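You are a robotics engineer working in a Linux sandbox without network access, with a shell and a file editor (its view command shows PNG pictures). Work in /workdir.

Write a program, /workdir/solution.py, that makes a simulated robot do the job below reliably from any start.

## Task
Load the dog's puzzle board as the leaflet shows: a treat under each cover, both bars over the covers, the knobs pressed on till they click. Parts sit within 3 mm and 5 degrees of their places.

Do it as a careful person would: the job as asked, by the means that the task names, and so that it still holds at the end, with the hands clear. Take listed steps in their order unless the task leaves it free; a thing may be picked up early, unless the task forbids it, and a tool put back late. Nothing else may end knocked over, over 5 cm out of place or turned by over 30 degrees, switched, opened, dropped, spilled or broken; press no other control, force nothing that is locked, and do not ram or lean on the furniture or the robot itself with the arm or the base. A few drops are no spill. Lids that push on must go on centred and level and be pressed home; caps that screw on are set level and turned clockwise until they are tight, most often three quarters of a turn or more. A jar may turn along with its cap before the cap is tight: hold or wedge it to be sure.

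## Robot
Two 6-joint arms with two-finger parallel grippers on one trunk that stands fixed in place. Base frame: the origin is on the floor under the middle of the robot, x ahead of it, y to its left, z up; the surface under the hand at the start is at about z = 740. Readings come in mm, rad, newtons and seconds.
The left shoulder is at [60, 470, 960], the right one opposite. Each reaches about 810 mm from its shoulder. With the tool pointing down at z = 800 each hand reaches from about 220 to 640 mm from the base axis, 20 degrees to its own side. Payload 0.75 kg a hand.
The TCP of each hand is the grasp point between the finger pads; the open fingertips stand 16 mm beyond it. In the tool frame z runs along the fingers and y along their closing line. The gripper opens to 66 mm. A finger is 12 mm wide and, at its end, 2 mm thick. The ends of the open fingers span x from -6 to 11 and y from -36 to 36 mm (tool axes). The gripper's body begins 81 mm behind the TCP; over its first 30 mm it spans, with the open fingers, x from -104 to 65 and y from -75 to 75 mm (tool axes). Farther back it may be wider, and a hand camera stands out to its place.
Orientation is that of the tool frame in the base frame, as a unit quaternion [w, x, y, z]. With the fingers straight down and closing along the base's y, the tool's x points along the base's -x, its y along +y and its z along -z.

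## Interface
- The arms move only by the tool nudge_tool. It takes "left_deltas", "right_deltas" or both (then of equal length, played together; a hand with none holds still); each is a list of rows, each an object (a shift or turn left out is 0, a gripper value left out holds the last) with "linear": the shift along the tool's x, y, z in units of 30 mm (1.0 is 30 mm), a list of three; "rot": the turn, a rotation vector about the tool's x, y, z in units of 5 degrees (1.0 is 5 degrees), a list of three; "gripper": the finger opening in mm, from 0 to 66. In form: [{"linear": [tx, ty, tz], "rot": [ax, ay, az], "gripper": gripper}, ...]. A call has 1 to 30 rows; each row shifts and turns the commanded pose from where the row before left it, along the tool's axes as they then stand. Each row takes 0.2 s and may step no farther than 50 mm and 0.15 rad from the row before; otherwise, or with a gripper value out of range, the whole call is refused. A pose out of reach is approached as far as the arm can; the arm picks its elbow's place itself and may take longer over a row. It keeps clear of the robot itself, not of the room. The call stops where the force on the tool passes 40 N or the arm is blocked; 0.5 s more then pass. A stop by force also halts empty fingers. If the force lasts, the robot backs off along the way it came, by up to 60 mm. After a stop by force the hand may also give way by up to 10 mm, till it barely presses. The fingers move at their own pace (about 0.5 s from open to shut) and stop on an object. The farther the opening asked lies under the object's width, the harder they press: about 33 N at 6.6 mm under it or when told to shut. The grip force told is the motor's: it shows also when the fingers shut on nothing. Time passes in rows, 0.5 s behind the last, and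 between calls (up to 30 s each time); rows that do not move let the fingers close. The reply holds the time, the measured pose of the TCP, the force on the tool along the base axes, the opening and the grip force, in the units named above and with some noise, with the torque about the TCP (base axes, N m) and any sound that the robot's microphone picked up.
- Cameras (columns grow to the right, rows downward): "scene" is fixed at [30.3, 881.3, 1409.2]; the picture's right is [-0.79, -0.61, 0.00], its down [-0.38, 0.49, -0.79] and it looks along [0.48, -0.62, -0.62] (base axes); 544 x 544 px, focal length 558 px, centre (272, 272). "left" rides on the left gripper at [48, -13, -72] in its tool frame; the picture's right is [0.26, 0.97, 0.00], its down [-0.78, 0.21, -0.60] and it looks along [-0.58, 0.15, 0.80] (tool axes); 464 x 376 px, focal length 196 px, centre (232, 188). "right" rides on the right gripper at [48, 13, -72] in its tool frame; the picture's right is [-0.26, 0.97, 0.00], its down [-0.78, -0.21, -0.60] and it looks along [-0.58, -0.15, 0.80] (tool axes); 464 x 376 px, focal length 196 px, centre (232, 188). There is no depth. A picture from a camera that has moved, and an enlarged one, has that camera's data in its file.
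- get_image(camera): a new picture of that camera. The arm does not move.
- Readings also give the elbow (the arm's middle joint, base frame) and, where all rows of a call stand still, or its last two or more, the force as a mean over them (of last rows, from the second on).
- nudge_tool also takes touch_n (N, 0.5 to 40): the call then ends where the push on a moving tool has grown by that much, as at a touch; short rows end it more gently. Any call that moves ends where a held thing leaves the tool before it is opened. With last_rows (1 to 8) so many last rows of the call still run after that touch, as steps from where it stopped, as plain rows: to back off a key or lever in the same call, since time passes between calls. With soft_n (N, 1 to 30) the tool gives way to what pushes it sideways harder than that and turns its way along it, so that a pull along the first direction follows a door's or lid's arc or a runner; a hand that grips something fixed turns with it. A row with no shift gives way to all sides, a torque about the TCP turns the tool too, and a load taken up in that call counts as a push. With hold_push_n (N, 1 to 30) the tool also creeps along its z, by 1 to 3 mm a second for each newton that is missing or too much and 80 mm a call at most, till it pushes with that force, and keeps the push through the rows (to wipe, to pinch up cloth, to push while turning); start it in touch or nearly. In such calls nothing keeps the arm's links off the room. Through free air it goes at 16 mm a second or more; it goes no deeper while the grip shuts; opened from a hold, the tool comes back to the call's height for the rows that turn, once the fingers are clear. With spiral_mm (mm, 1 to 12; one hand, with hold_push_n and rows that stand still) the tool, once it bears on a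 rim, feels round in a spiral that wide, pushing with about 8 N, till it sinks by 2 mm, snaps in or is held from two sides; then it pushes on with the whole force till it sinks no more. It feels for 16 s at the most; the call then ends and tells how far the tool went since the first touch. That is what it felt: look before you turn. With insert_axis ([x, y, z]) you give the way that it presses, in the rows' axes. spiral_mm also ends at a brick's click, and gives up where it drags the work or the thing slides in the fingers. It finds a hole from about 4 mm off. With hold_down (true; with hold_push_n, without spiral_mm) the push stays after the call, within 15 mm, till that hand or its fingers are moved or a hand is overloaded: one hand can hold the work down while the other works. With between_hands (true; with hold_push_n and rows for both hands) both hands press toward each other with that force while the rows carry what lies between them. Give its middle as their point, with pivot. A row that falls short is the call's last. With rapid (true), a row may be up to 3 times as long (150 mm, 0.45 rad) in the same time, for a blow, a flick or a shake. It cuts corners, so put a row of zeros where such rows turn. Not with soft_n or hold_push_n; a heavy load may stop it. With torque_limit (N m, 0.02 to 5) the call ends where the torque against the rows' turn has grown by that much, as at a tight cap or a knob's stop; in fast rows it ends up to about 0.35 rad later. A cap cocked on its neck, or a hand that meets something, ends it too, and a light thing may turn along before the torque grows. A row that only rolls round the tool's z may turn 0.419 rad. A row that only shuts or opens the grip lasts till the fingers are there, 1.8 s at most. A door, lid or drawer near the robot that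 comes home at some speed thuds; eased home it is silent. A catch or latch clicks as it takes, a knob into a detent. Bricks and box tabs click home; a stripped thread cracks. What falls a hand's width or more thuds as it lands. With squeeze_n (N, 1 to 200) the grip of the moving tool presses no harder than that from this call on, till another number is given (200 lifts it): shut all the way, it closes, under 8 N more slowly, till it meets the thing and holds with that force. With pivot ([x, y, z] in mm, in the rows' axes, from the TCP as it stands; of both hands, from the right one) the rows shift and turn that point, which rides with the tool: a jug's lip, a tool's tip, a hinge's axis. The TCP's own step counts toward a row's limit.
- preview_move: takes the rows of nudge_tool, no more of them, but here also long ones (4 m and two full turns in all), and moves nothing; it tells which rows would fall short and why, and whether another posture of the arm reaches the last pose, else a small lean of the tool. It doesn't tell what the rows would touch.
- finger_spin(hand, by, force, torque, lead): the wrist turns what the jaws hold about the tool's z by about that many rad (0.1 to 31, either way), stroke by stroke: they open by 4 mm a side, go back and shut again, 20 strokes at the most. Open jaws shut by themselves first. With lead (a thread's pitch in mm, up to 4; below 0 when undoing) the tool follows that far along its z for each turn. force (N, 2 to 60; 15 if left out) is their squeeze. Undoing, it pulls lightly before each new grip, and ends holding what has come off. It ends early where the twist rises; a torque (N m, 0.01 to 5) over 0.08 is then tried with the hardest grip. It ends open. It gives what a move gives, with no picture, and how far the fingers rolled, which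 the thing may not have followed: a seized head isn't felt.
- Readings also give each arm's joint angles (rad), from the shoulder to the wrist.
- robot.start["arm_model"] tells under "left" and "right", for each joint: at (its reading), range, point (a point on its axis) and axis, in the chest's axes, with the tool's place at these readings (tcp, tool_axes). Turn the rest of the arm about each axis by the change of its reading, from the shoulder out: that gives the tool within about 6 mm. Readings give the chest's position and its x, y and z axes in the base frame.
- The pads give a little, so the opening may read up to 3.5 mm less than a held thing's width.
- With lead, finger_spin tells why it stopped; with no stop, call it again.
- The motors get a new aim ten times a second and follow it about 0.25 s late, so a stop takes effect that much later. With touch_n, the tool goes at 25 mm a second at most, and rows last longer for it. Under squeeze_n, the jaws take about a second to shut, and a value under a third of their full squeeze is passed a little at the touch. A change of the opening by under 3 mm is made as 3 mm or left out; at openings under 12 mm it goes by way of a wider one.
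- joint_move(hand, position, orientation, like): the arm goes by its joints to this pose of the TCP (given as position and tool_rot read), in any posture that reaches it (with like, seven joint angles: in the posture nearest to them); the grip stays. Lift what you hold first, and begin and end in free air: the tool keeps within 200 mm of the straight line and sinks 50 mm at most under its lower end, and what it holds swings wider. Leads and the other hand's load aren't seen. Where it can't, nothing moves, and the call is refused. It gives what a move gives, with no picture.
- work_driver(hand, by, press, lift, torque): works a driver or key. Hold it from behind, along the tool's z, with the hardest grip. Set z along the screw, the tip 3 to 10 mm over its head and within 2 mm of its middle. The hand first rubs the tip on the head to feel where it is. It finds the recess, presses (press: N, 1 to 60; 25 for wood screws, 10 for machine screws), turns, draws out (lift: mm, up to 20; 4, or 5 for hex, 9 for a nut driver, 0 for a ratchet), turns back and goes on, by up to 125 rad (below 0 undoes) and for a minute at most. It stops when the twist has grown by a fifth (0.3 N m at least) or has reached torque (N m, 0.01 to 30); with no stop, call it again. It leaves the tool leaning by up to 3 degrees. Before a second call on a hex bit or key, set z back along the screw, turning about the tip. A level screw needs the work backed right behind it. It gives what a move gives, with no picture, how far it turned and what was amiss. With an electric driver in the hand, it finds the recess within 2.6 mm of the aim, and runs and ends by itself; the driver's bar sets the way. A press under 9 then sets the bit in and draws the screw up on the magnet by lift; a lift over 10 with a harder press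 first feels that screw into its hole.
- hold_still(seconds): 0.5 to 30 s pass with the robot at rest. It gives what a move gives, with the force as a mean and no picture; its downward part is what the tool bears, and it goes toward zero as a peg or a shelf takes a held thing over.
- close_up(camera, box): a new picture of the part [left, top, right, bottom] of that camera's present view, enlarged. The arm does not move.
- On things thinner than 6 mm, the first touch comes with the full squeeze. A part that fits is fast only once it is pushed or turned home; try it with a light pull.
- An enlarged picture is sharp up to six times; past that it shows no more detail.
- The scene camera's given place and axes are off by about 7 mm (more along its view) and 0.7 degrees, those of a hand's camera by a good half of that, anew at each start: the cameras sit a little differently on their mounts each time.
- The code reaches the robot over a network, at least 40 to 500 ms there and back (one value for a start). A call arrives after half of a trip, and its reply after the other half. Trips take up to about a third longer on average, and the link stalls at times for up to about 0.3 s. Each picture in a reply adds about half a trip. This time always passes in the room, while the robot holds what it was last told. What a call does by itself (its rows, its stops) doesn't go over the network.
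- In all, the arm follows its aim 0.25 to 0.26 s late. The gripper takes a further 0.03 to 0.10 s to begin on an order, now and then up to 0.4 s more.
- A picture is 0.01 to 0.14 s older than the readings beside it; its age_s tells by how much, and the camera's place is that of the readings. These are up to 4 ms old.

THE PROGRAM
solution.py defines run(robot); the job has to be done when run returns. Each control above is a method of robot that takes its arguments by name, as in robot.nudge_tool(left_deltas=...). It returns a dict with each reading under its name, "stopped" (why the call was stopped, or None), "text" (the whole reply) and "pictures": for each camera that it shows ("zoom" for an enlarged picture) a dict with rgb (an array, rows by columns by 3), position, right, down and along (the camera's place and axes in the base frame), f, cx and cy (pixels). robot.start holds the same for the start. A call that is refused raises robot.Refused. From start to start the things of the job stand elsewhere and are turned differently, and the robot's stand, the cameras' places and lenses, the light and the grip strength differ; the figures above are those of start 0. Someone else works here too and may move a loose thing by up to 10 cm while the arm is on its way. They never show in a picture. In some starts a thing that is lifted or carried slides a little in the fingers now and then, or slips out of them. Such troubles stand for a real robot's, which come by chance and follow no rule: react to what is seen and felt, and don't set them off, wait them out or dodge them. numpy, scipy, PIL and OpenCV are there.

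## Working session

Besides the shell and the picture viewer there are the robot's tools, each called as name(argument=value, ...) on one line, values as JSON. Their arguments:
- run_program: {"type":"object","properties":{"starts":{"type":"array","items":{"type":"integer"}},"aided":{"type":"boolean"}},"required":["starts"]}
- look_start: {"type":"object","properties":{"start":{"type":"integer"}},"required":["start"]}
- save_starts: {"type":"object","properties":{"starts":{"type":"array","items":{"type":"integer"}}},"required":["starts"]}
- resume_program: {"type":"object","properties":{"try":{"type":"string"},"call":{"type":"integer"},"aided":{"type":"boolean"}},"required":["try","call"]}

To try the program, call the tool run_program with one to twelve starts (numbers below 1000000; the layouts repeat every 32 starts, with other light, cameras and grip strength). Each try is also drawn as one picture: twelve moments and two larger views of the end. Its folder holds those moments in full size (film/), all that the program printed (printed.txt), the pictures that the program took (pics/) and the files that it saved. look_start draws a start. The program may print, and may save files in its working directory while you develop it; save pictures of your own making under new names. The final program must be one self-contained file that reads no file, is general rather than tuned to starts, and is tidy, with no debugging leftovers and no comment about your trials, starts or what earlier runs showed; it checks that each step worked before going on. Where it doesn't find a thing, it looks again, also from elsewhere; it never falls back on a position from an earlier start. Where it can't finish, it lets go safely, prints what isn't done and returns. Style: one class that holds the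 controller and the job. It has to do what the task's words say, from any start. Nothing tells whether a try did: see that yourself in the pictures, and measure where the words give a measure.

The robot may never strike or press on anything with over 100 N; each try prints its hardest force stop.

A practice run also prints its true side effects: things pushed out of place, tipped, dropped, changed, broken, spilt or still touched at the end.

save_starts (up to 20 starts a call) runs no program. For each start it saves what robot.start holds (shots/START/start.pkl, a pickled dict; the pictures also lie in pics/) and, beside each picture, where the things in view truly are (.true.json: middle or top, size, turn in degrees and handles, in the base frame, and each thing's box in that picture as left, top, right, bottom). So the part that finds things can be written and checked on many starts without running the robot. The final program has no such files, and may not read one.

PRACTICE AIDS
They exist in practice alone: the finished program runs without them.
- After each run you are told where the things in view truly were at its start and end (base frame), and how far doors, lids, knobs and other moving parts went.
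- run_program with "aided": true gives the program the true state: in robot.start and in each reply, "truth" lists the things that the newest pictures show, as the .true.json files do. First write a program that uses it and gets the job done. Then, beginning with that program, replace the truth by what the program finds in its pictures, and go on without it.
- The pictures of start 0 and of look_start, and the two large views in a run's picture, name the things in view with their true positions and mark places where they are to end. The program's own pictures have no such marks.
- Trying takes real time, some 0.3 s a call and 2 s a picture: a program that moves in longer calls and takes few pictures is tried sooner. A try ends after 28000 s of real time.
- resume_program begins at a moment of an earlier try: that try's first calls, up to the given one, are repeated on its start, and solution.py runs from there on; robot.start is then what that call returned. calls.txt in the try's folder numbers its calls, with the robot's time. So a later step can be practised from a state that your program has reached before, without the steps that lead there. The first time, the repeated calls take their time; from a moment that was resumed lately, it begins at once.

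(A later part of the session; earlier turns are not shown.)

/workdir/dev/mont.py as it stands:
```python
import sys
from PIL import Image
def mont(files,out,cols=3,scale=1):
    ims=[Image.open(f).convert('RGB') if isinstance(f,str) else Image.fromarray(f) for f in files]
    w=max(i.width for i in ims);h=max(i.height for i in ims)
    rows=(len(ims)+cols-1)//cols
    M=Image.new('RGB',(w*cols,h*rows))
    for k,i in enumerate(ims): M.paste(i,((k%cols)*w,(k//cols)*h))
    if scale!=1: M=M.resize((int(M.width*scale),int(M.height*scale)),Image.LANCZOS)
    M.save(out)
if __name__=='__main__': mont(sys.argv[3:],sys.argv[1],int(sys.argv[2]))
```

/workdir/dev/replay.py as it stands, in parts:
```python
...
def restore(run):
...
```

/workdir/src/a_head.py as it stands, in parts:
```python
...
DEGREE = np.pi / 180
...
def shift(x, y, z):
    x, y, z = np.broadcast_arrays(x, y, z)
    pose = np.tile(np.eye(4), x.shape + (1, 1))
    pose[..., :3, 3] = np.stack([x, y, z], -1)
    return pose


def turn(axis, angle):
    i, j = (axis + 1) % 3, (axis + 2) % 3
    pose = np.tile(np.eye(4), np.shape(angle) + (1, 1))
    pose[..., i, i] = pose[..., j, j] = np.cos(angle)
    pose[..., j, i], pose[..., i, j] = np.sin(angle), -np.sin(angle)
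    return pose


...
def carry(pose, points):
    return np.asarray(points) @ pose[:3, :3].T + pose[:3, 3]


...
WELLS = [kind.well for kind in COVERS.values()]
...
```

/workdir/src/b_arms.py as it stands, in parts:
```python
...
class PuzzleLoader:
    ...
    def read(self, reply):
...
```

```bash
cd /workdir && cat > dev/v1.py <<'E'
# final state by truth: every part's offset from its seat in the board frame (last sighting)
exec(open('dev/replay.py').read())
np.set_printoptions(precision=1,floatmode='fixed')
for run in sys.argv[1:]:
    d,L=restore(run); out={}
    for o in L['views'][::-1]:
        T=o['truth'] or []; B=[t for t in T if 'board' in t['name']]
        if not B: continue
        P=shift(*B[0]['centre'][:2],740)@turn(2,B[0]['yaw']*DEGREE)
        for t in T:
            if 'treat' in t['name'] and 'tray' not in t['name']:
                c=carry(inv(P),t['centre']); k=norm(np.array(WELLS)-c[:2],axis=1).argmin()
                if norm(c[:2]-WELLS[k])<12 and c[2]<25: out.setdefault(k,(c-[*WELLS[k],16.5],t['tilt']))
    print(run,len(out),*[f'{v[0]}{v[1]}' for v in out.values()])
E
python3 dev/v1.py $(ls runs | grep ^022); for s in 34 36 3 5 6 9; do echo == $s; grep -E "RESULT|PUSH" runs/022_start$s/log.txt | cut -c1-100 | sed 's/  */ /g' | tr '\n' ';' ; echo; done
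```

```text
022_start3 6 [-0.5 -0.3  0.5]0 [1.1 0.1 0.5]0 [-0.0 -1.0  0.5]0 [0.2 0.5 0.5]0 [0.3 2.0 0.5]0 [0.5 0.3 0.5]0
022_start34 6 [-0.6  3.3  0.5]0 [0.6 0.9 0.5]0 [-0.5  4.6  0.5]0 [-1.5 -1.3  0.5]0 [0.3 2.1 0.5]0 [0.3 1.4 0.5]0
022_start36 6 [ 3.4 -0.8  0.5]0 [ 3.6 -0.8  0.5]0 [ 1.3 -1.0  0.5]0 [ 1.6 -1.1  0.5]0 [0.4 0.7 0.5]0 [ 0.5 -1.4  0.5]0
022_start5 6 [ 0.2 -0.1  0.5]0 [-0.1  0.2  0.5]0 [-1.0  0.7  0.5]0 [-2.6  0.2  0.5]0 [-0.3  1.1  0.5]0 [-4.4  0.2  0.5]0
022_start6 6 [-1.0  2.4  0.5]0 [0.5 0.5 0.5]0 [-1.5  2.2  0.5]0 [-0.7  4.2  0.5]0 [0.6 0.3 0.5]0 [-1.0  1.9  0.5]0
022_start9 6 [ 0.2 -1.5  0.5]0 [0.2 0.8 0.5]0 [ 2.2 -0.8  0.5]0 [ 2.8 -0.9  0.5]0 [-0.2  0.8  0.5]0 [-0.2 -0.5  0.5]0
== 34
 [293] PUSH 8 moved [-0.2 0.9 -6.7] clicked None; RESULT pentagon cover [ 0.5 -0.2 0.2 -1.7 -4.1 -0.5] 1.00; RESULT round cover [ 0.4 -0.1 0.2 -0.7 -0.5 -0.9] 1.00; [351] PUSH 8 moved [-0.7 0.1 -7.3] clicked None; RESULT square cover [ 0.1 -0.1 -0.3 -1.0 0.7 -0.1] 1.00; RESULT hexagon cover [-0.2 0.3 -0.7 -2.2 -0.7 0.2] 1.00; RESULT oval cover [ 0.3 -0.7 1.1 0.4 -2.4 2.0] 0.96; [459] PUSH 8 moved [ 0.4 1.5 -8.9] clicked None; RESULT triangle cover [-0.6 -0.5 0.2 1.5 -0.1 -0.1] 0.97; RESULT bar [ 0.4 0.2 -1.3 -1.2 -0.5 -0.0] 0.87; RESULT bar [ 1.6 -0.8 -0.5 -0.8 0.4 -0.1] 0.88; [624] PUSH 18 moved [-0.2 0.7 -2.7] clicked True; RESULT knob [-0.8 -0.6 0.0 -2.3 3.6 0.3] 0.95; [656] PUSH 18 moved [-0.6 0.2 -5.6] clicked False; RESULT knob [-0.5 0.9 0.1 1.7 -0.0 1.8] 0.98; [675] PUSH 30 moved [ 0.2 -0.5 2.7] clicked True; RESULT knob [-1.2 0.4 0.0 0.9 3.3 -2.0] 0.99;
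== 36
 RESULT hexagon cover [ 0.7 -0.2 -0.9 -0.0 -1.3 0.0] 1.00; RESULT square cover [-0.1 -0.7 -0.2 -1.0 0.0 0.1] 1.00; [377] PUSH 8 moved [-0.4 -1.2 -4.9] clicked None; RESULT triangle cover [ 0.1 -0.1 1.2 1.1 -2.0 -0.9] 0.99; RESULT pentagon cover [-0.3 0.2 1.1 -0.8 -2.1 -0.4] 0.97; [444] PUSH 8 moved [ 0.1 -1.4 -7.0] clicked None; RESULT round cover [-0.0 0.1 0.5 0.9 2.1 -1.4] 1.00; RESULT oval cover [-0.1 0.9 2.0 3.7 0.4 -0.8] 0.95; RESULT bar [ 0.4 -0.2 -0.1 1.2 0.5 -0.0] 0.79; [564] PUSH 8 moved [ -0.6 -3.5 -22.9] clicked None; RESULT bar [ 0.3 1.8 -1.0 -0.0 -0.2 -0.5] 0.88; [596] PUSH 18 moved [-4.0 1.5 0.7] clicked False; RESULT knob [-1.4 -0.2 2.0 0.6 4.2 2.8] 0.87; [616] PUSH 30 moved [-1.5 1.3 -3.5] clicked True; RESULT knob [-1.4 -0.5 1.2 0.2 4.0 -4.0] 0.87; [672] PUSH 18 moved [-0.7 0.4 -3.7] clicked True; RESULT knob [ 0.2 -0.8 0.0 -3.8 -0.6 -2.3] 0.90;
== 3
 RESULT square cover [-0.0 -0.4 -0.4 -0.4 -1.5 0.6] 1.00; RESULT oval cover [ 0.2 0.8 0.7 2.6 -2.3 -0.0] 0.99; RESULT round cover [ 0.3 0.3 0.6 -0.5 -2.9 0.1] 0.99; RESULT triangle cover [ 0.0 -0.7 0.6 -2.0 -0.1 -0.1] 0.99; RESULT pentagon cover [ 0.7 -0.3 0.7 -1.3 -2.9 -0.2] 1.00; RESULT hexagon cover [-0.2 0.0 -0.1 -0.0 -0.5 -1.0] 0.94; RESULT bar [ 0.3 1.1 -0.8 -0.0 1.1 0.1] 0.85; RESULT bar [ 0.1 -1.5 -0.9 -1.9 0.2 0.2] 0.87; [585] PUSH 18 moved [-0.4 1.3 -0.9] clicked False; RESULT knob [-1.0 -0.4 1.5 -2.5 2.2 0.2] 0.89; [603] PUSH 30 moved [-0.1 -0.5 -2.2] clicked True; RESULT knob [ 0.4 -0.6 0.2 -3.0 -1.2 0.9] 0.97; [636] PUSH 18 moved [-0.4 1.2 -0.7] clicked False; RESULT knob [-0.8 1.4 2.3 4.0 0.7 -0.9] 0.88; [654] PUSH 30 moved [-1.4 1.8 -4.4] clicked True; RESULT knob [-0.6 1.2 1.6 3.5 0.5 -1.3] 0.89;
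== 5
 RESULT square cover [-0.0 -0.1 -0.5 0.1 -1.2 -0.3] 1.00; RESULT triangle cover [ 0.8 -0.2 0.6 -0.7 -0.4 -0.4] 0.99; [358] PUSH 8 moved [ 1.7 -1.1 -5.1] clicked None; RESULT round cover [-0.1 -0.0 0.7 -0.9 -2.6 0.2] 0.99; [391] PUSH 8 moved [-0.2 -0.7 -6.5] clicked None; RESULT oval cover [ 0.4 0.3 0.2 4.8 -2.5 1.6] 0.99; [428] PUSH 8 moved [-4.7 5.0 -6.7] clicked None; RESULT pentagon cover [ 0.2 -0.2 1.0 0.7 -2.0 -0.3] 1.00; RESULT hexagon cover [ 0.2 0.4 0.1 2.2 -0.3 -0.4] 0.99; RESULT bar [ 1.7 -0.2 -0.8 2.2 0.4 0.2] 0.84; RESULT bar [-1.6 0.3 -0.7 -0.6 -0.5 0.1] 0.81; [553] PUSH 18 moved [ 3.0 -4.4 -4.1] clicked False; RESULT knob [ 4.1 -2.3 9.3 8.6 11.4 0.5] 0.81; [587] PUSH 18 moved [-2.7 -0.7 -0.3] clicked False; RESULT knob [ 0.1 -0.9 1.2 -3.3 0.3 3.3] 0.92; [605] PUSH 30 moved [ 0.0 0.6 -4.2] clicked True; RESULT knob [-0.0 -0.6 0.4 -2.6 -0.4 0.2] 0.95; [663] PUSH 18 moved [-4.6 2.1 0.2] clicked False; RESULT knob [-0.7 -0.7 1.6 -0.8 2.8 -0.3] 0.92; [682] PUSH 30 moved [-2.3 3.1 -4.3] clicked True; RESULT knob [-1.0 -0.4 0.8 -0.8 3.0 -1.5] 0.93;
== 6
 RESULT square cover [-0.2 -0.1 -0.1 -0.5 -0.4 0.1] 1.00; RESULT round cover [ 0.3 -0.2 0.8 -0.6 -3.2 -0.6] 1.00; RESULT pentagon cover [ 0.1 0.3 0.1 -0.9 -3.2 -0.7] 1.00; RESULT triangle cover [ 0.4 0.5 -0.0 -1.7 0.1 0.1] 1.00; [436] PUSH 8 moved [-2.1 1.9 -7.2] clicked None; RESULT oval cover [ 0.0 -0.1 -0.6 2.4 -2.8 -1.7] 0.97; RESULT hexagon cover [ 0.2 -0.4 -0.5 0.1 0.1 -0.3] 1.00; RESULT bar [ 1.9 -1.2 -0.4 -0.8 0.9 0.8] 0.80; [570] PUSH 8 moved [-0.2 -0.3 -3.1] clicked None; RESULT bar [-0.3 0.5 -0.6 -0.1 0.0 0.1] 0.83; [603] PUSH 18 moved [-4.7 1.7 -0.3] clicked False; RESULT knob [-1.2 0.6 2.0 2.5 3.4 0.8] 0.90; [623] PUSH 30 moved [-2.0 1.9 -4.9] clicked True; RESULT knob [-1.0 0.6 0.7 2.6 2.6 4.0] 0.89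; [650] PUSH 18 moved [-1.2 0.8 -1.2] clicked False; [661] PUSH 18 moved [-1.6 1.1 -5.3] clicked True; RESULT knob [-0.6 0.3 0.1 -0.3 1.9 -0.5] 1.00;
== 9
 RESULT oval cover [-0.7 -0.5 0.4 -1.9 -1.5 0.4] 0.96; RESULT pentagon cover [ 0.2 0.2 0.4 1.1 -2.3 2.6] 0.99; RESULT round cover [ 0.3 -0.2 0.2 -1.2 0.2 -0.9] 1.00; RESULT hexagon cover [-0.2 -0.0 -0.1 0.2 -1.4 -0.5] 0.99; [474] PUSH 8 moved [ 1.3 -3.0 -5.8] clicked None; RESULT triangle cover [-0.2 0.7 0.4 1.2 1.2 -0.6] 1.00; [504] PUSH 8 moved [ 0.4 -0.1 -9.7] clicked None; RESULT square cover [-0.2 -0.0 -0.1 -0.6 1.1 0.4] 1.00; RESULT bar [-0.6 -0.7 -1.2 -1.7 -0.6 0.0] 0.89; RESULT bar [ 0.8 1.1 -0.4 0.3 0.4 -0.2] 0.85; [595] PUSH 18 moved [-1.9 1.7 0.1] clicked False; RESULT knob [-0.6 0.1 1.3 0.8 2.9 3.2] 0.92; [612] PUSH 30 moved [-0.6 1.9 -3.9] clicked True; RESULT knob [-0.8 -0.7 0.1 -2.4 4.1 3.0] 0.88; [644] PUSH 18 moved [-3.8 4.3 -1.9] clicked False; RESULT knob [-1.5 0.2 0.1 -0.5 2.5 -1.4] 1.00; [661] PUSH 30 moved [-2.3 -2.4 0.5] clicked True; RESULT knob [-1.1 -0.5 -0.3 -2.0 1.7 0.8] 1.00;
```

```bash
cd /workdir && ls && wc -l src/* && cat src/a_head.py
```

```text
build.sh
dev
old
pics
runs
shots
solution.py
src
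start0
tmp
  476 src/a_head.py
  223 src/b_arms.py
  314 src/c_sight.py
  150 src/d_plan.py
  267 src/e_job.py
 1430 total
"""Loads the dog's puzzle board: six treats, six covers, two bars and two knobs.

The hand cameras find every part by fitting its outline to the edges in their
pictures. Views of the board calibrate both arms at the start. The board is then
drawn within reach, and each part is measured on the table, again in the fingers
over its place, and once more after it has been let go.

Lengths are in mm and angles in rad. A pose is a 4 x 4 matrix; a thing's origin
is the middle of its underside.
"""
from types import SimpleNamespace as Record

import cv2
import numpy as np
from numpy.linalg import inv, norm
from scipy.optimize import least_squares
from scipy.spatial import ConvexHull
from scipy.spatial.transform import Rotation

DEGREE = np.pi / 180
UP = np.array([0., 0., 1.])


# Poses

def shift(x, y, z):
    x, y, z = np.broadcast_arrays(x, y, z)
    pose = np.tile(np.eye(4), x.shape + (1, 1))
    pose[..., :3, 3] = np.stack([x, y, z], -1)
    return pose


def turn(axis, angle):
    i, j = (axis + 1) % 3, (axis + 2) % 3
    pose = np.tile(np.eye(4), np.shape(angle) + (1, 1))
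    pose[..., i, i] = pose[..., j, j] = np.cos(angle)
    pose[..., j, i], pose[..., i, j] = np.sin(angle), -np.sin(angle)
    return pose


def from_twist(twist):
    pose = shift(*twist[:3])
    pose[:3, :3] = Rotation.from_rotvec(twist[3:]).as_matrix()
    return pose


def to_twist(pose):
    return np.r_[pose[:3, 3], Rotation.from_matrix(pose[:3, :3]).as_rotvec()]


def carry(pose, points):
    return np.asarray(points) @ pose[:3, :3].T + pose[:3, 3]


def unit(vectors):
    return vectors / norm(vectors, axis=-1, keepdims=True)


def raised(pose, height):
    return shift(0, 0, height) @ pose


def heading(pose):
    return np.arctan2(pose[1, 0], pose[0, 0])


def tilt(pose):
    return np.arccos(np.clip(pose[2, 2], -1, 1))


def flat(pose):
    """A pose's place and heading on the table, as complex numbers."""
    return complex(*pose[:2, 3]), np.exp(1j * heading(pose))


def apart(one, other):
    return norm(one[:2, 3] - other[:2, 3])


def levelled(pose, height):
    return shift(*pose[:2, 3], height) @ turn(2, heading(pose))


def pointing(yaw, lean):
    """The fingers point down, leaning towards the compass direction yaw."""
    return turn(2, yaw) @ turn(1, np.pi - np.asarray(lean))


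# The arm, from its shoulder: waist, shoulder, elbow, forearm roll, wrist pitch, wrist roll

UPPER_ARM, ELBOW_OFFSET, FOREARM, HAND = 300., 59.5, 300., 199.8
JOINT_RANGE = np.array([[-1.5, -1.2, .48, -1.7, .22, -2.85], [1.5, 1.2, 2.9, 1.7, 2.1, 2.85]])
PLATFORM_FRONT, PLATFORM_TOP = 170., 835.


def forward(q):
    return (turn(2, q[..., 0]) @ turn(1, q[..., 1]) @ shift(ELBOW_OFFSET, 0, UPPER_ARM)
            @ turn(1, q[..., 2]) @ shift(0, 0, FOREARM)
            @ turn(2, q[..., 3]) @ turn(1, q[..., 4]) @ turn(2, q[..., 5]) @ shift(0, 0, HAND))


def inverse(pose):
    wrist = pose[..., :3, 3] - HAND * pose[..., :3, 2]
    upper, kink = np.hypot(ELBOW_OFFSET, UPPER_ARM), np.arctan2(ELBOW_OFFSET, UPPER_ARM)
    cosine = ((wrist ** 2).sum(-1) - upper ** 2 - FOREARM ** 2) / (2 * upper * FOREARM)
    bend = np.arccos(np.clip(cosine, -1, 1))
    waist = np.arctan2(wrist[..., 1], wrist[..., 0])
    shoulder = (np.arctan2(norm(wrist[..., :2], axis=-1), wrist[..., 2]) - kink
                - np.arctan2(FOREARM * np.sin(bend), upper + FOREARM * np.cos(bend)))
    rest = turn(1, -shoulder - bend - kink) @ turn(2, -waist) @ pose
    return np.stack([waist, shoulder, bend + kink, np.arctan2(rest[..., 1, 2], rest[..., 0, 2]),
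                     np.arccos(np.clip(rest[..., 2, 2], -1, 1)),
                     np.arctan2(rest[..., 2, 1], -rest[..., 2, 0])], -1)


def within_range(q, spare=0.):
    return ((q > JOINT_RANGE[0] + spare) & (q < JOINT_RANGE[1] - spare)).all(-1)


def jacobian(q, point=(0, 0, 0)):
    """How a point of the tool shifts, and how the tool turns, with each joint."""
    pose, nudged = forward(q), forward(q + 1e-5 * np.eye(6))
    return np.array([np.r_[carry(p, point) - carry(pose, point), to_twist(p @ inv(pose))[3:]]
                     for p in nudged]).T / 1e-5


# Shapes. An outline is a list of sides, each given by its outward normal and its distance.

def polygon(distances, first=0.):
    angles = first * DEGREE + np.arange(len(distances)) * 2 * np.pi / len(distances)
    return np.c_[np.cos(angles), np.sin(angles), distances]


def ellipse(a, b, count=24):
    sides = polygon(np.ones(count), 180 / count) * [b, a, a * b]
    return sides / norm(sides[:, :2], axis=1, keepdims=True)


def rectangle(a, b, corner):
    x, y, _ = polygon(np.zeros(16)).T
    return np.c_[x, y, (a - corner) * abs(x) + (b - corner) * abs(y) + corner]


def ring(outline, grow, z, at=(0, 0)):
    pairs = np.stack([outline, np.roll(outline, -1, 0)], 1)
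    corners = np.linalg.solve(pairs[..., :2], pairs[..., 2:] + grow)[..., 0] + at
    return np.c_[corners, np.full(len(corners), z)]


def solid(colour, points):
    """A convex body. One without a colour is not looked for; it only hides other things."""
    return Record(colour=colour, points=points,
                  planes=np.unique(ConvexHull(points).equations.round(4), axis=0))


def prism(colour, outline, profile, at=(0, 0)):
    return solid(colour, np.vstack([ring(outline, grow, z, at) for grow, z in profile]))


def rim(colour, points, bevel=0., by_tint=0.):
    """An edge of a top face, which lies to the left of it. It shows by its shade, and so much by its tint."""
    return Record(colour=colour, points=points, bevel=bevel, by_tint=by_tint)


def dotted(loop, pitch):
    """Evenly spaced points along a closed line, and its direction at each."""
    sides = np.roll(loop, -1, 0) - loop
    lengths = norm(sides, axis=1)
    ends = np.cumsum(lengths)
    marks = np.arange(pitch / 2, ends[-1], pitch)
    k = np.searchsorted(ends, marks)
    return loop[k] + sides[k] * (1 - (ends[k] - marks) / lengths[k])[:, None], sides[k]


def pierces(body, eye, points, margin, depth):
    """Whether the rays from the eye, drawn depth times as far as the points, meet the body."""
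    outside = body.planes[:, :3] @ eye + body.planes[:, 3] - margin
    rate = (points - eye) @ body.planes[:, :3].T + 1e-9
    crossing = -outside / rate
    return (np.where(rate < 0, crossing, 0).max(1, initial=0)
            < np.where(rate > 0, crossing, np.inf).min(1, initial=depth))


# The gripper: a finger's sections as (z, least x, greatest x, thickness), then boxes behind them

FINGER = [(17.5, -3, 8, 2), (-25, -12, 17, 19), (-42, -19, 23, 31), (-66, -21, 21, 27)]
GRIPPER_BOXES = [((-28, 28), (-75, 75), (-111, -78)), ((42, 66), (-24, 24), (-92, -69)),
                 ((-104, -25), (-25, 25), (-150, -95))]
PAD = np.array([2.5, 0., 11.])


def finger_section(section, gap, side):
    z, low, high, thickness = section
    return np.array([[x, side * (gap / 2 + y), z]
                     for x, y in ((low, 0), (high, 0), (high, thickness), (low, thickness))])


def gripper_points(gap):
    levels = [np.array([np.interp(-z, [-s[0] for s in FINGER], column) for column in zip(*FINGER)])
              for z in np.arange(FINGER[0][0], FINGER[-1][0], -7.)]
    points = [dotted(finger_section(level, gap, side), 6)[0] for level in levels for side in (-1, 1)]
    for box in GRIPPER_BOXES:
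        axes = [np.linspace(low, high, int((high - low) / 14) + 2) for low, high in box]
        points.append(np.stack(np.meshgrid(*axes), -1).reshape(-1, 3))
    return np.vstack(points)


def gripper_body(kind):
    """What has to stay clear of things as this kind of part is let go: all but the fingertips."""
    points = gripper_points(kind.width + kind.spare)
    return points[points[:, 2] < -15]


# The puzzle

TINTS = {'table': (-.17, -.07), 'white': (0, 0), 'wood': (.25, -.38), 'brown': (.33, -.25),
         'red': (.98, -.04), 'blue': (-.5, .58), 'yellow': (.2, -1.19), 'green': (-.62, -.54),
         'orange': (.66, -.72), 'purple': (.27, .66)}
GLARE = {'brown': (.17, -.08)}
BOARD_TOP, RECESS_FLOOR, WELL_FLOOR, COLLAR_TOP, POST_TOP = 39., 30., 8., 44., 70.
POSTS = [(116, -46), (-116, 46)]
BAR_HOLES = [(-111, 0), (-35, 0), (41, 0), (111, 0)]


def top_face(colour, outline, edge, pitch, solids=()):
    """How a part looks where its sides are in deep shade."""
    return Record(outline=outline, rims=[rim(colour, edge)], pitch=pitch,
                  solids=[solid(None, body.points) for body in solids])


def cover_kind(colour, outline, symmetry, well):
    plate = prism(colour, outline, [(-1.3, 0), (0, 1.3), (0, 12), (-1, 13)])
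    stem = prism(colour, ellipse(6.8, 6.8, 16), [(0, 13), (0, 35.5), (-1.6, 38)])
    return Record(colour=colour, outline=outline, symmetry=symmetry, solids=[plate, stem], rims=[],
                  seated=top_face(colour, outline, ring(outline, 0, 12.4), 1.5, [stem]),
                  pitch=1.5, height=38, face=11, floor=0, width=14, tips=18., sides=24, squeeze=200, spare=14,
                  well=well, seats=[shift(*well, RECESS_FLOOR)], entry=9., release=0.,
                  firmness=(1.5, .7, 1), limits=(2.5, 2.9, 7.5, 5.5 if symmetry < 24 else 360))


# A kind tells how a part looks (face: the height at which it is sought), how it is gripped (tips: the
# fingertips' height on it), and how far above its seat it begins to enter and is let go.
COVERS = {
    'round cover': cover_kind('red', ellipse(25.45, 25.45), 24, (-106, -46)),
    'square cover': cover_kind('blue', polygon([23.4, 31.3] * 4), 4, (-30, -46)),
    'triangle cover': cover_kind('yellow', polygon([32.1, 20.2] * 3, 90), 3, (46, -46)),
    'pentagon cover': cover_kind('purple', polygon([23.6] * 5, -90), 5, (-46, 46)),
    'oval cover': cover_kind('orange', ellipse(30.2, 20.4), 2, (30, 46)),
    'hexagon cover': cover_kind('green', polygon([25.4] * 6, 90), 6, (106, 46))}
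WELLS = [kind.well for kind in COVERS.values()]
TREAT_OUTLINE, BAR_OUTLINE = rectangle(8.4, 8.4, 3.4), rectangle(135, 16, 5.5)
TREAT = Record(colour='brown', outline=TREAT_OUTLINE, symmetry=4, rims=[],
               solids=[prism('brown', TREAT_OUTLINE, [(-2.7, 0), (0, 3), (0, 14), (-2.7, 17)])],
               seated=top_face('brown', TREAT_OUTLINE, ring(TREAT_OUTLINE, 0, 15), 1.),
               pitch=1., height=17, face=13, floor=3, width=17, tips=8.5, sides=4, squeeze=4, spare=4.5,
               seats=[shift(*well, WELL_FLOOR) for well in WELLS], entry=22., release=5., firmness=(.3, .1, .3))
BAR = Record(colour='brown', outline=BAR_OUTLINE, symmetry=1,
             solids=[prism(None, BAR_OUTLINE, [(0, 0), (0, 14)])],
             rims=[rim('brown', ring(ellipse(10, 10), 0, 14, hole)[::-1], 1.5, 1.) for hole in BAR_HOLES]
             + [rim('brown', ring(BAR_OUTLINE, 0, 14), 0., 1.)],
             pitch=2.5, height=14, face=10, floor=0, width=32, tips=3., sides=2, squeeze=200, spare=14,
             seats=[turn(2, yaw) @ shift(5, -46, COLLAR_TOP) for yaw in (0, np.pi)], entry=26., release=0.,
             firmness=(.1, .3, .7), limits=(6, 3.5, 6, 3),
             pull=Record(holes=BAR_HOLES, tips=8., slack=4., reach=725.))
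KNOB = Record(colour='white', outline=ellipse(15, 15), symmetry=24, rims=[],
              solids=[prism('white', ellipse(14.65, 14.65), [(-1.5, 0), (0, 2), (0, 20), (-3.4, 26)])],
              pitch=1.5, height=26, face=13, floor=0, width=30, tips=6., sides=24, squeeze=200, spare=14,
              seats=[shift(*post, COLLAR_TOP + BAR.height) for post in POSTS], entry=12., release=0.,
              firmness=(1, .7, 1), limits=(4, 7, 10, 360))
BAR.seated, KNOB.seated = BAR, KNOB
BAR_ENDS = Record(outline=BAR_OUTLINE, solids=BAR.solids, rims=BAR.rims[:1] + BAR.rims[3:], pitch=2.5)
BAR_MIDDLE = Record(outline=BAR_OUTLINE, solids=[], rims=BAR.rims[1:3], pitch=1.5)


def board_kind(covered=()):
    """The board, with these kinds of cover in their recesses."""
    outline = rectangle(150, 95, 9)
    rims = [rim('wood', ring(outline, 0, BOARD_TOP))]
    solids = [prism(None, outline, [(0, 0), (0, BOARD_TOP - 2)])]
    for post in POSTS:
        solids.append(prism(None, ellipse(7, 7, 12), [(0, BOARD_TOP), (0, POST_TOP)], post))
    for kind in COVERS.values():
        if any(kind is other for other in covered):
            rims.append(rim(kind.colour, carry(kind.seats[0], kind.seated.rims[0].points)))
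            solids.append(solid(None, carry(kind.seats[0], kind.seated.solids[0].points)))
        else:
            rims.append(rim('wood', ring(kind.outline, 2.4, BOARD_TOP, kind.well)[::-1], 1.5))
    return Record(colour='wood', outline=outline, symmetry=1, rims=rims, solids=solids, pitch=3.,
                  height=POST_TOP, face=BOARD_TOP, pull=Record(holes=WELLS, tips=20., slack=18., reach=625.))


# Pictures

def chroma(rgb):
    logs = np.log(rgb + 4)
    return logs[..., ::2] - logs[..., 1:2]


def likeness(rgb, cast, colour):
    """Near 1 where the tint is nearer to this colour than to any other, in light or shade."""
    tint = chroma(rgb) - cast

    def distance(*tints):
        return np.min([norm(tint - np.clip(tint @ pure / (pure @ pure + 1e-6), .8, 1.4)[..., None] * pure, axis=-1)
                       for pure in np.float32(tints)], 0)

    own = distance(*(tints[colour] for tints in (TINTS, GLARE) if colour in tints))
    return 1 / (1 + (own / (distance(*(TINTS[name] for name in TINTS if name != colour)) + 1e-4)) ** 4)


def pixels(view, points):
    seen = carry(inv(view.pose), points)
    return (view.centre + view.focal * seen[..., :2] / np.maximum(seen[..., 2:], 1e-3)).astype(np.float32)


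def shown(view, spots):
    """Whether these pixels lie in the picture and clear of the fingers."""
    height, width = view.open.shape
    return view.open[np.clip(spots[..., 1], 0, height - 1).astype(int),
                     np.clip(spots[..., 0], 0, width - 1).astype(int)] > 0


def sampled(view, spots):
    spots = np.clip(spots, -9, 9999)
    return cv2.remap(view.rgb, spots[..., 0], spots[..., 1], cv2.INTER_LINEAR,
                     borderMode=cv2.BORDER_REPLICATE)


def contour(view, kind, pose, screens):
    """Yields the visible stretches of a thing's edges: points and outward normals in its frame."""
    camera = inv(pose) @ view.pose
    eye = camera[:3, 3]
    loops = [(edge, None) for edge in kind.rims]
    for body in kind.solids:
        seen = carry(inv(camera), body.points)
        ahead = seen[:, 2] > 8
        if body.colour and ahead.sum() > 3:
            hull = cv2.convexHull(np.float32(seen[ahead, :2] / seen[ahead, 2:]), clockwise=True,
                                  returnPoints=False)[:, 0]
            loops.append((rim(body.colour, body.points[ahead][hull], by_tint=1.), body))
    for edge, owner in loops:
        points, ways = dotted(edge.points, kind.pitch)
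        bevel = edge.bevel
        if bevel:
            lip = bevel * (unit(np.cross(ways, UP)) - UP)
            points = points + lip * ((np.cross(points - eye, ways) * lip).sum(1) > 0)[:, None]
        clear = shown(view, pixels(view, carry(pose, points)))
        points, ways, clear = points[clear], ways[clear], clear[clear]
        for body in kind.solids:
            if body is not owner:
                blends = owner is not None and body.colour == edge.colour
                clear &= ~pierces(body, eye, points, *((.7, np.inf) if blends else (-.2 - bevel, .99)))
        for screen in screens:
            into = inv(screen.pose) @ pose
            for body in screen.kind.solids:
                clear &= ~pierces(body, carry(into, eye), carry(into, points), 1.5, .97)
        if clear.any():
            yield edge, owner is None, points[clear], unit(np.cross(points - eye, ways)[clear])


def edges(view, kind, pose, span, screens):
    """Seeks each edge point along its normal; a row holds point, normal, offset, pixel size, found."""
    rows = [np.zeros((0, 9))]
    for edge, is_rim, points, normals in contour(view, kind, pose, screens):
        places, across = carry(pose, points), normals @ pose[:3, :3].T
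        pixel = .5 / norm(pixels(view, places + .5 * across) - pixels(view, places), axis=1)
        stride = np.maximum(span / 16, .4 * pixel)
        offsets = stride[:, None] * np.arange(-20, 21)
        rgb = sampled(view, pixels(view, places[:, None] + offsets[..., None] * across[:, None]))
        alike = likeness(rgb, view.arm.cast, edge.colour)
        change = rgb[:, 3:-5] - rgb[:, 5:-3]
        strength = edge.by_tint * norm(change, axis=2) * (alike[:, :-8] - alike[:, 8:]).clip(0)
        if is_rim:
            channel = np.insert(TINTS[edge.colour], 1, 0).argmax()
            bright = alike * rgb[..., channel]
            strength += np.sqrt((bright[:, 3:-5] - bright[:, 5:-3]).clip(0)
                                * (change[..., channel] + .3 * norm(change, axis=2)).clip(0))
        before, at, after = strength[:, :-2], strength[:, 1:-1], strength[:, 2:]
        peaks = at * ((at >= before) & (at > after))
        best = np.arange(len(points)), peaks.argmax(1)
        between = .5 * (before - after)[best] / np.minimum((before - 2 * at + after)[best], -1e-6)
        offset = (best[1] - 15 + between.clip(-.5, .5)) * stride
        rows.append(np.c_[points, normals, offset, pixel, peaks[best] > 3])
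    return np.vstack(rows)


def belief(shifts, turns, frame=np.eye(4)):
    """How firmly a guess is held that may be off by so many mm and degrees in this frame of the thing."""
    rotation, place = inv(frame)[:3, :3], inv(frame)[:3, 3]
    seen = np.block([[rotation, np.cross(place, rotation.T).T], [np.zeros((3, 3)), rotation]])
    seen /= np.r_[shifts, np.multiply(turns, DEGREE)][:, None]
    return seen.T @ seen


def standing(sideways, height, tipped, turned):
    return belief((sideways, sideways, height), (tipped, tipped, turned))


def track(views, kind, guess, prior, spans, screens=()):
    """Fits a thing's pose to its edges, seeking them within each span in turn.

    The score is the share of its visible edges that were found; share is their length in girths.
    """
    pose = guess
    for span in spans:
        rows = np.vstack([edges(view, kind, pose, span, screens) for view in views])
        slopes = np.c_[rows[:, 3:6], np.cross(rows[:, :3], rows[:, 3:6])]
        offset, pixel, found = rows[:, 6:].T
        move, strayed = np.zeros(6), to_twist(inv(guess) @ pose)
        for slack in (3, 2, 1, 1, 1):
            miss = (offset - slopes @ move) / (slack * np.maximum(span / 6, .6 * pixel))
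            weight = found / (1 + miss ** 2) / (.4 + pixel) ** 2
            info = slopes.T @ (slopes * weight[:, None])
            move = np.linalg.solve(info + prior, slopes.T @ (weight * offset) - prior @ strayed)
        pose = pose @ from_twist(move)
    good = (found * (abs(offset - slopes @ move) < .5 + .8 * pixel)).sum()
    girth = len(dotted(ring(kind.outline, 0, 0), kind.pitch)[0])
    return Record(pose=pose, info=info, score=good / max(len(rows), 12), share=good / girth,
                  visible=len(rows) / girth)


# A map of the table top

CELL = 3.
CELLS = np.stack(np.meshgrid(np.arange(150, 930, CELL), np.arange(-810, 810, CELL), indexing='ij'), -1)


def cell_of(points):
    index = np.round((points[..., :2] - CELLS[0, 0]) / CELL).astype(int)
    return tuple(np.clip(index[..., k], 0, CELLS.shape[k] - 1) for k in (0, 1))


def paint(grid, points, value):
    corners = np.int32(np.round((points[:, 1::-1] - CELLS[0, 0, ::-1]) / CELL * 16))
    cv2.fillConvexPoly(grid, cv2.convexHull(corners), value, shift=4)


def stencil(kind, yaw):
    """Scores up to 2 where the thing's outline is filled and has an empty band around it."""
    size = int(norm(ring(kind.outline, 18, 0), axis=1).max() / CELL) + 1
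    spots = np.stack(np.mgrid[-size:size + 1, -size:size + 1], -1) * CELL @ turn(2, yaw)[:2, :2]
    beyond = (spots @ kind.outline[:, :2].T - kind.outline[:, 2]).max(-1)
    inside, band = beyond < -1, (beyond > 5) & (beyond < 16)
    return np.float32(inside / inside.sum() - band / band.sum())


def slides(kind, middles, facings, room, shoulders):
    """Where straight pulls by each hole can bring a thing from these flat poses, by a free way."""
    edge = dotted(ring(kind.outline, 0, 0), 16)[0][:, :2] @ [1, 1j]
    holes = np.array(kind.pull.holes) @ [1, 1j]

    def reached(spots):
        distances = abs(spots[:, None] - shoulders)
        return (distances > 240) & (distances < kind.pull.reach)

    def clearance(middle, facing):
        points = middle[:, None] + facing[:, None] * edge
        return room[cell_of(np.stack([points.real, points.imag], -1))].min(1)

    steps = 10 * np.exp(1j * np.arange(0, 360, 15) * DEGREE)
    origin, hole, step = (grid.ravel() for grid in np.meshgrid(np.arange(len(middles)), holes, steps))
    least = np.minimum(clearance(middles, facings) - 1, 12)
    middle, facing, ends = middles[origin], facings[origin], []
    able = reached(middle + facing * hole)
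    for count in range(1, 31):
        lever = facing * hole
        facing = facing * np.exp(1j * (lever.conj() * step).imag / (kind.outline[0, 2] ** 2 + abs(hole) ** 2))
        middle = middle + lever + step - facing * hole
        able &= reached(middle + facing * hole)
        free = able.any(1) & (clearance(middle, facing) > least[origin].clip(0))
        origin, hole, step, middle, facing, able = (row[free] for row in (origin, hole, step, middle, facing, able))
        ends.append((origin, hole, count * step, middle, facing))
    columns = map(np.concatenate, zip(*ends[2:]))
    return Record(**dict(zip(('origin', 'hole', 'way', 'middle', 'facing'), columns)))
```

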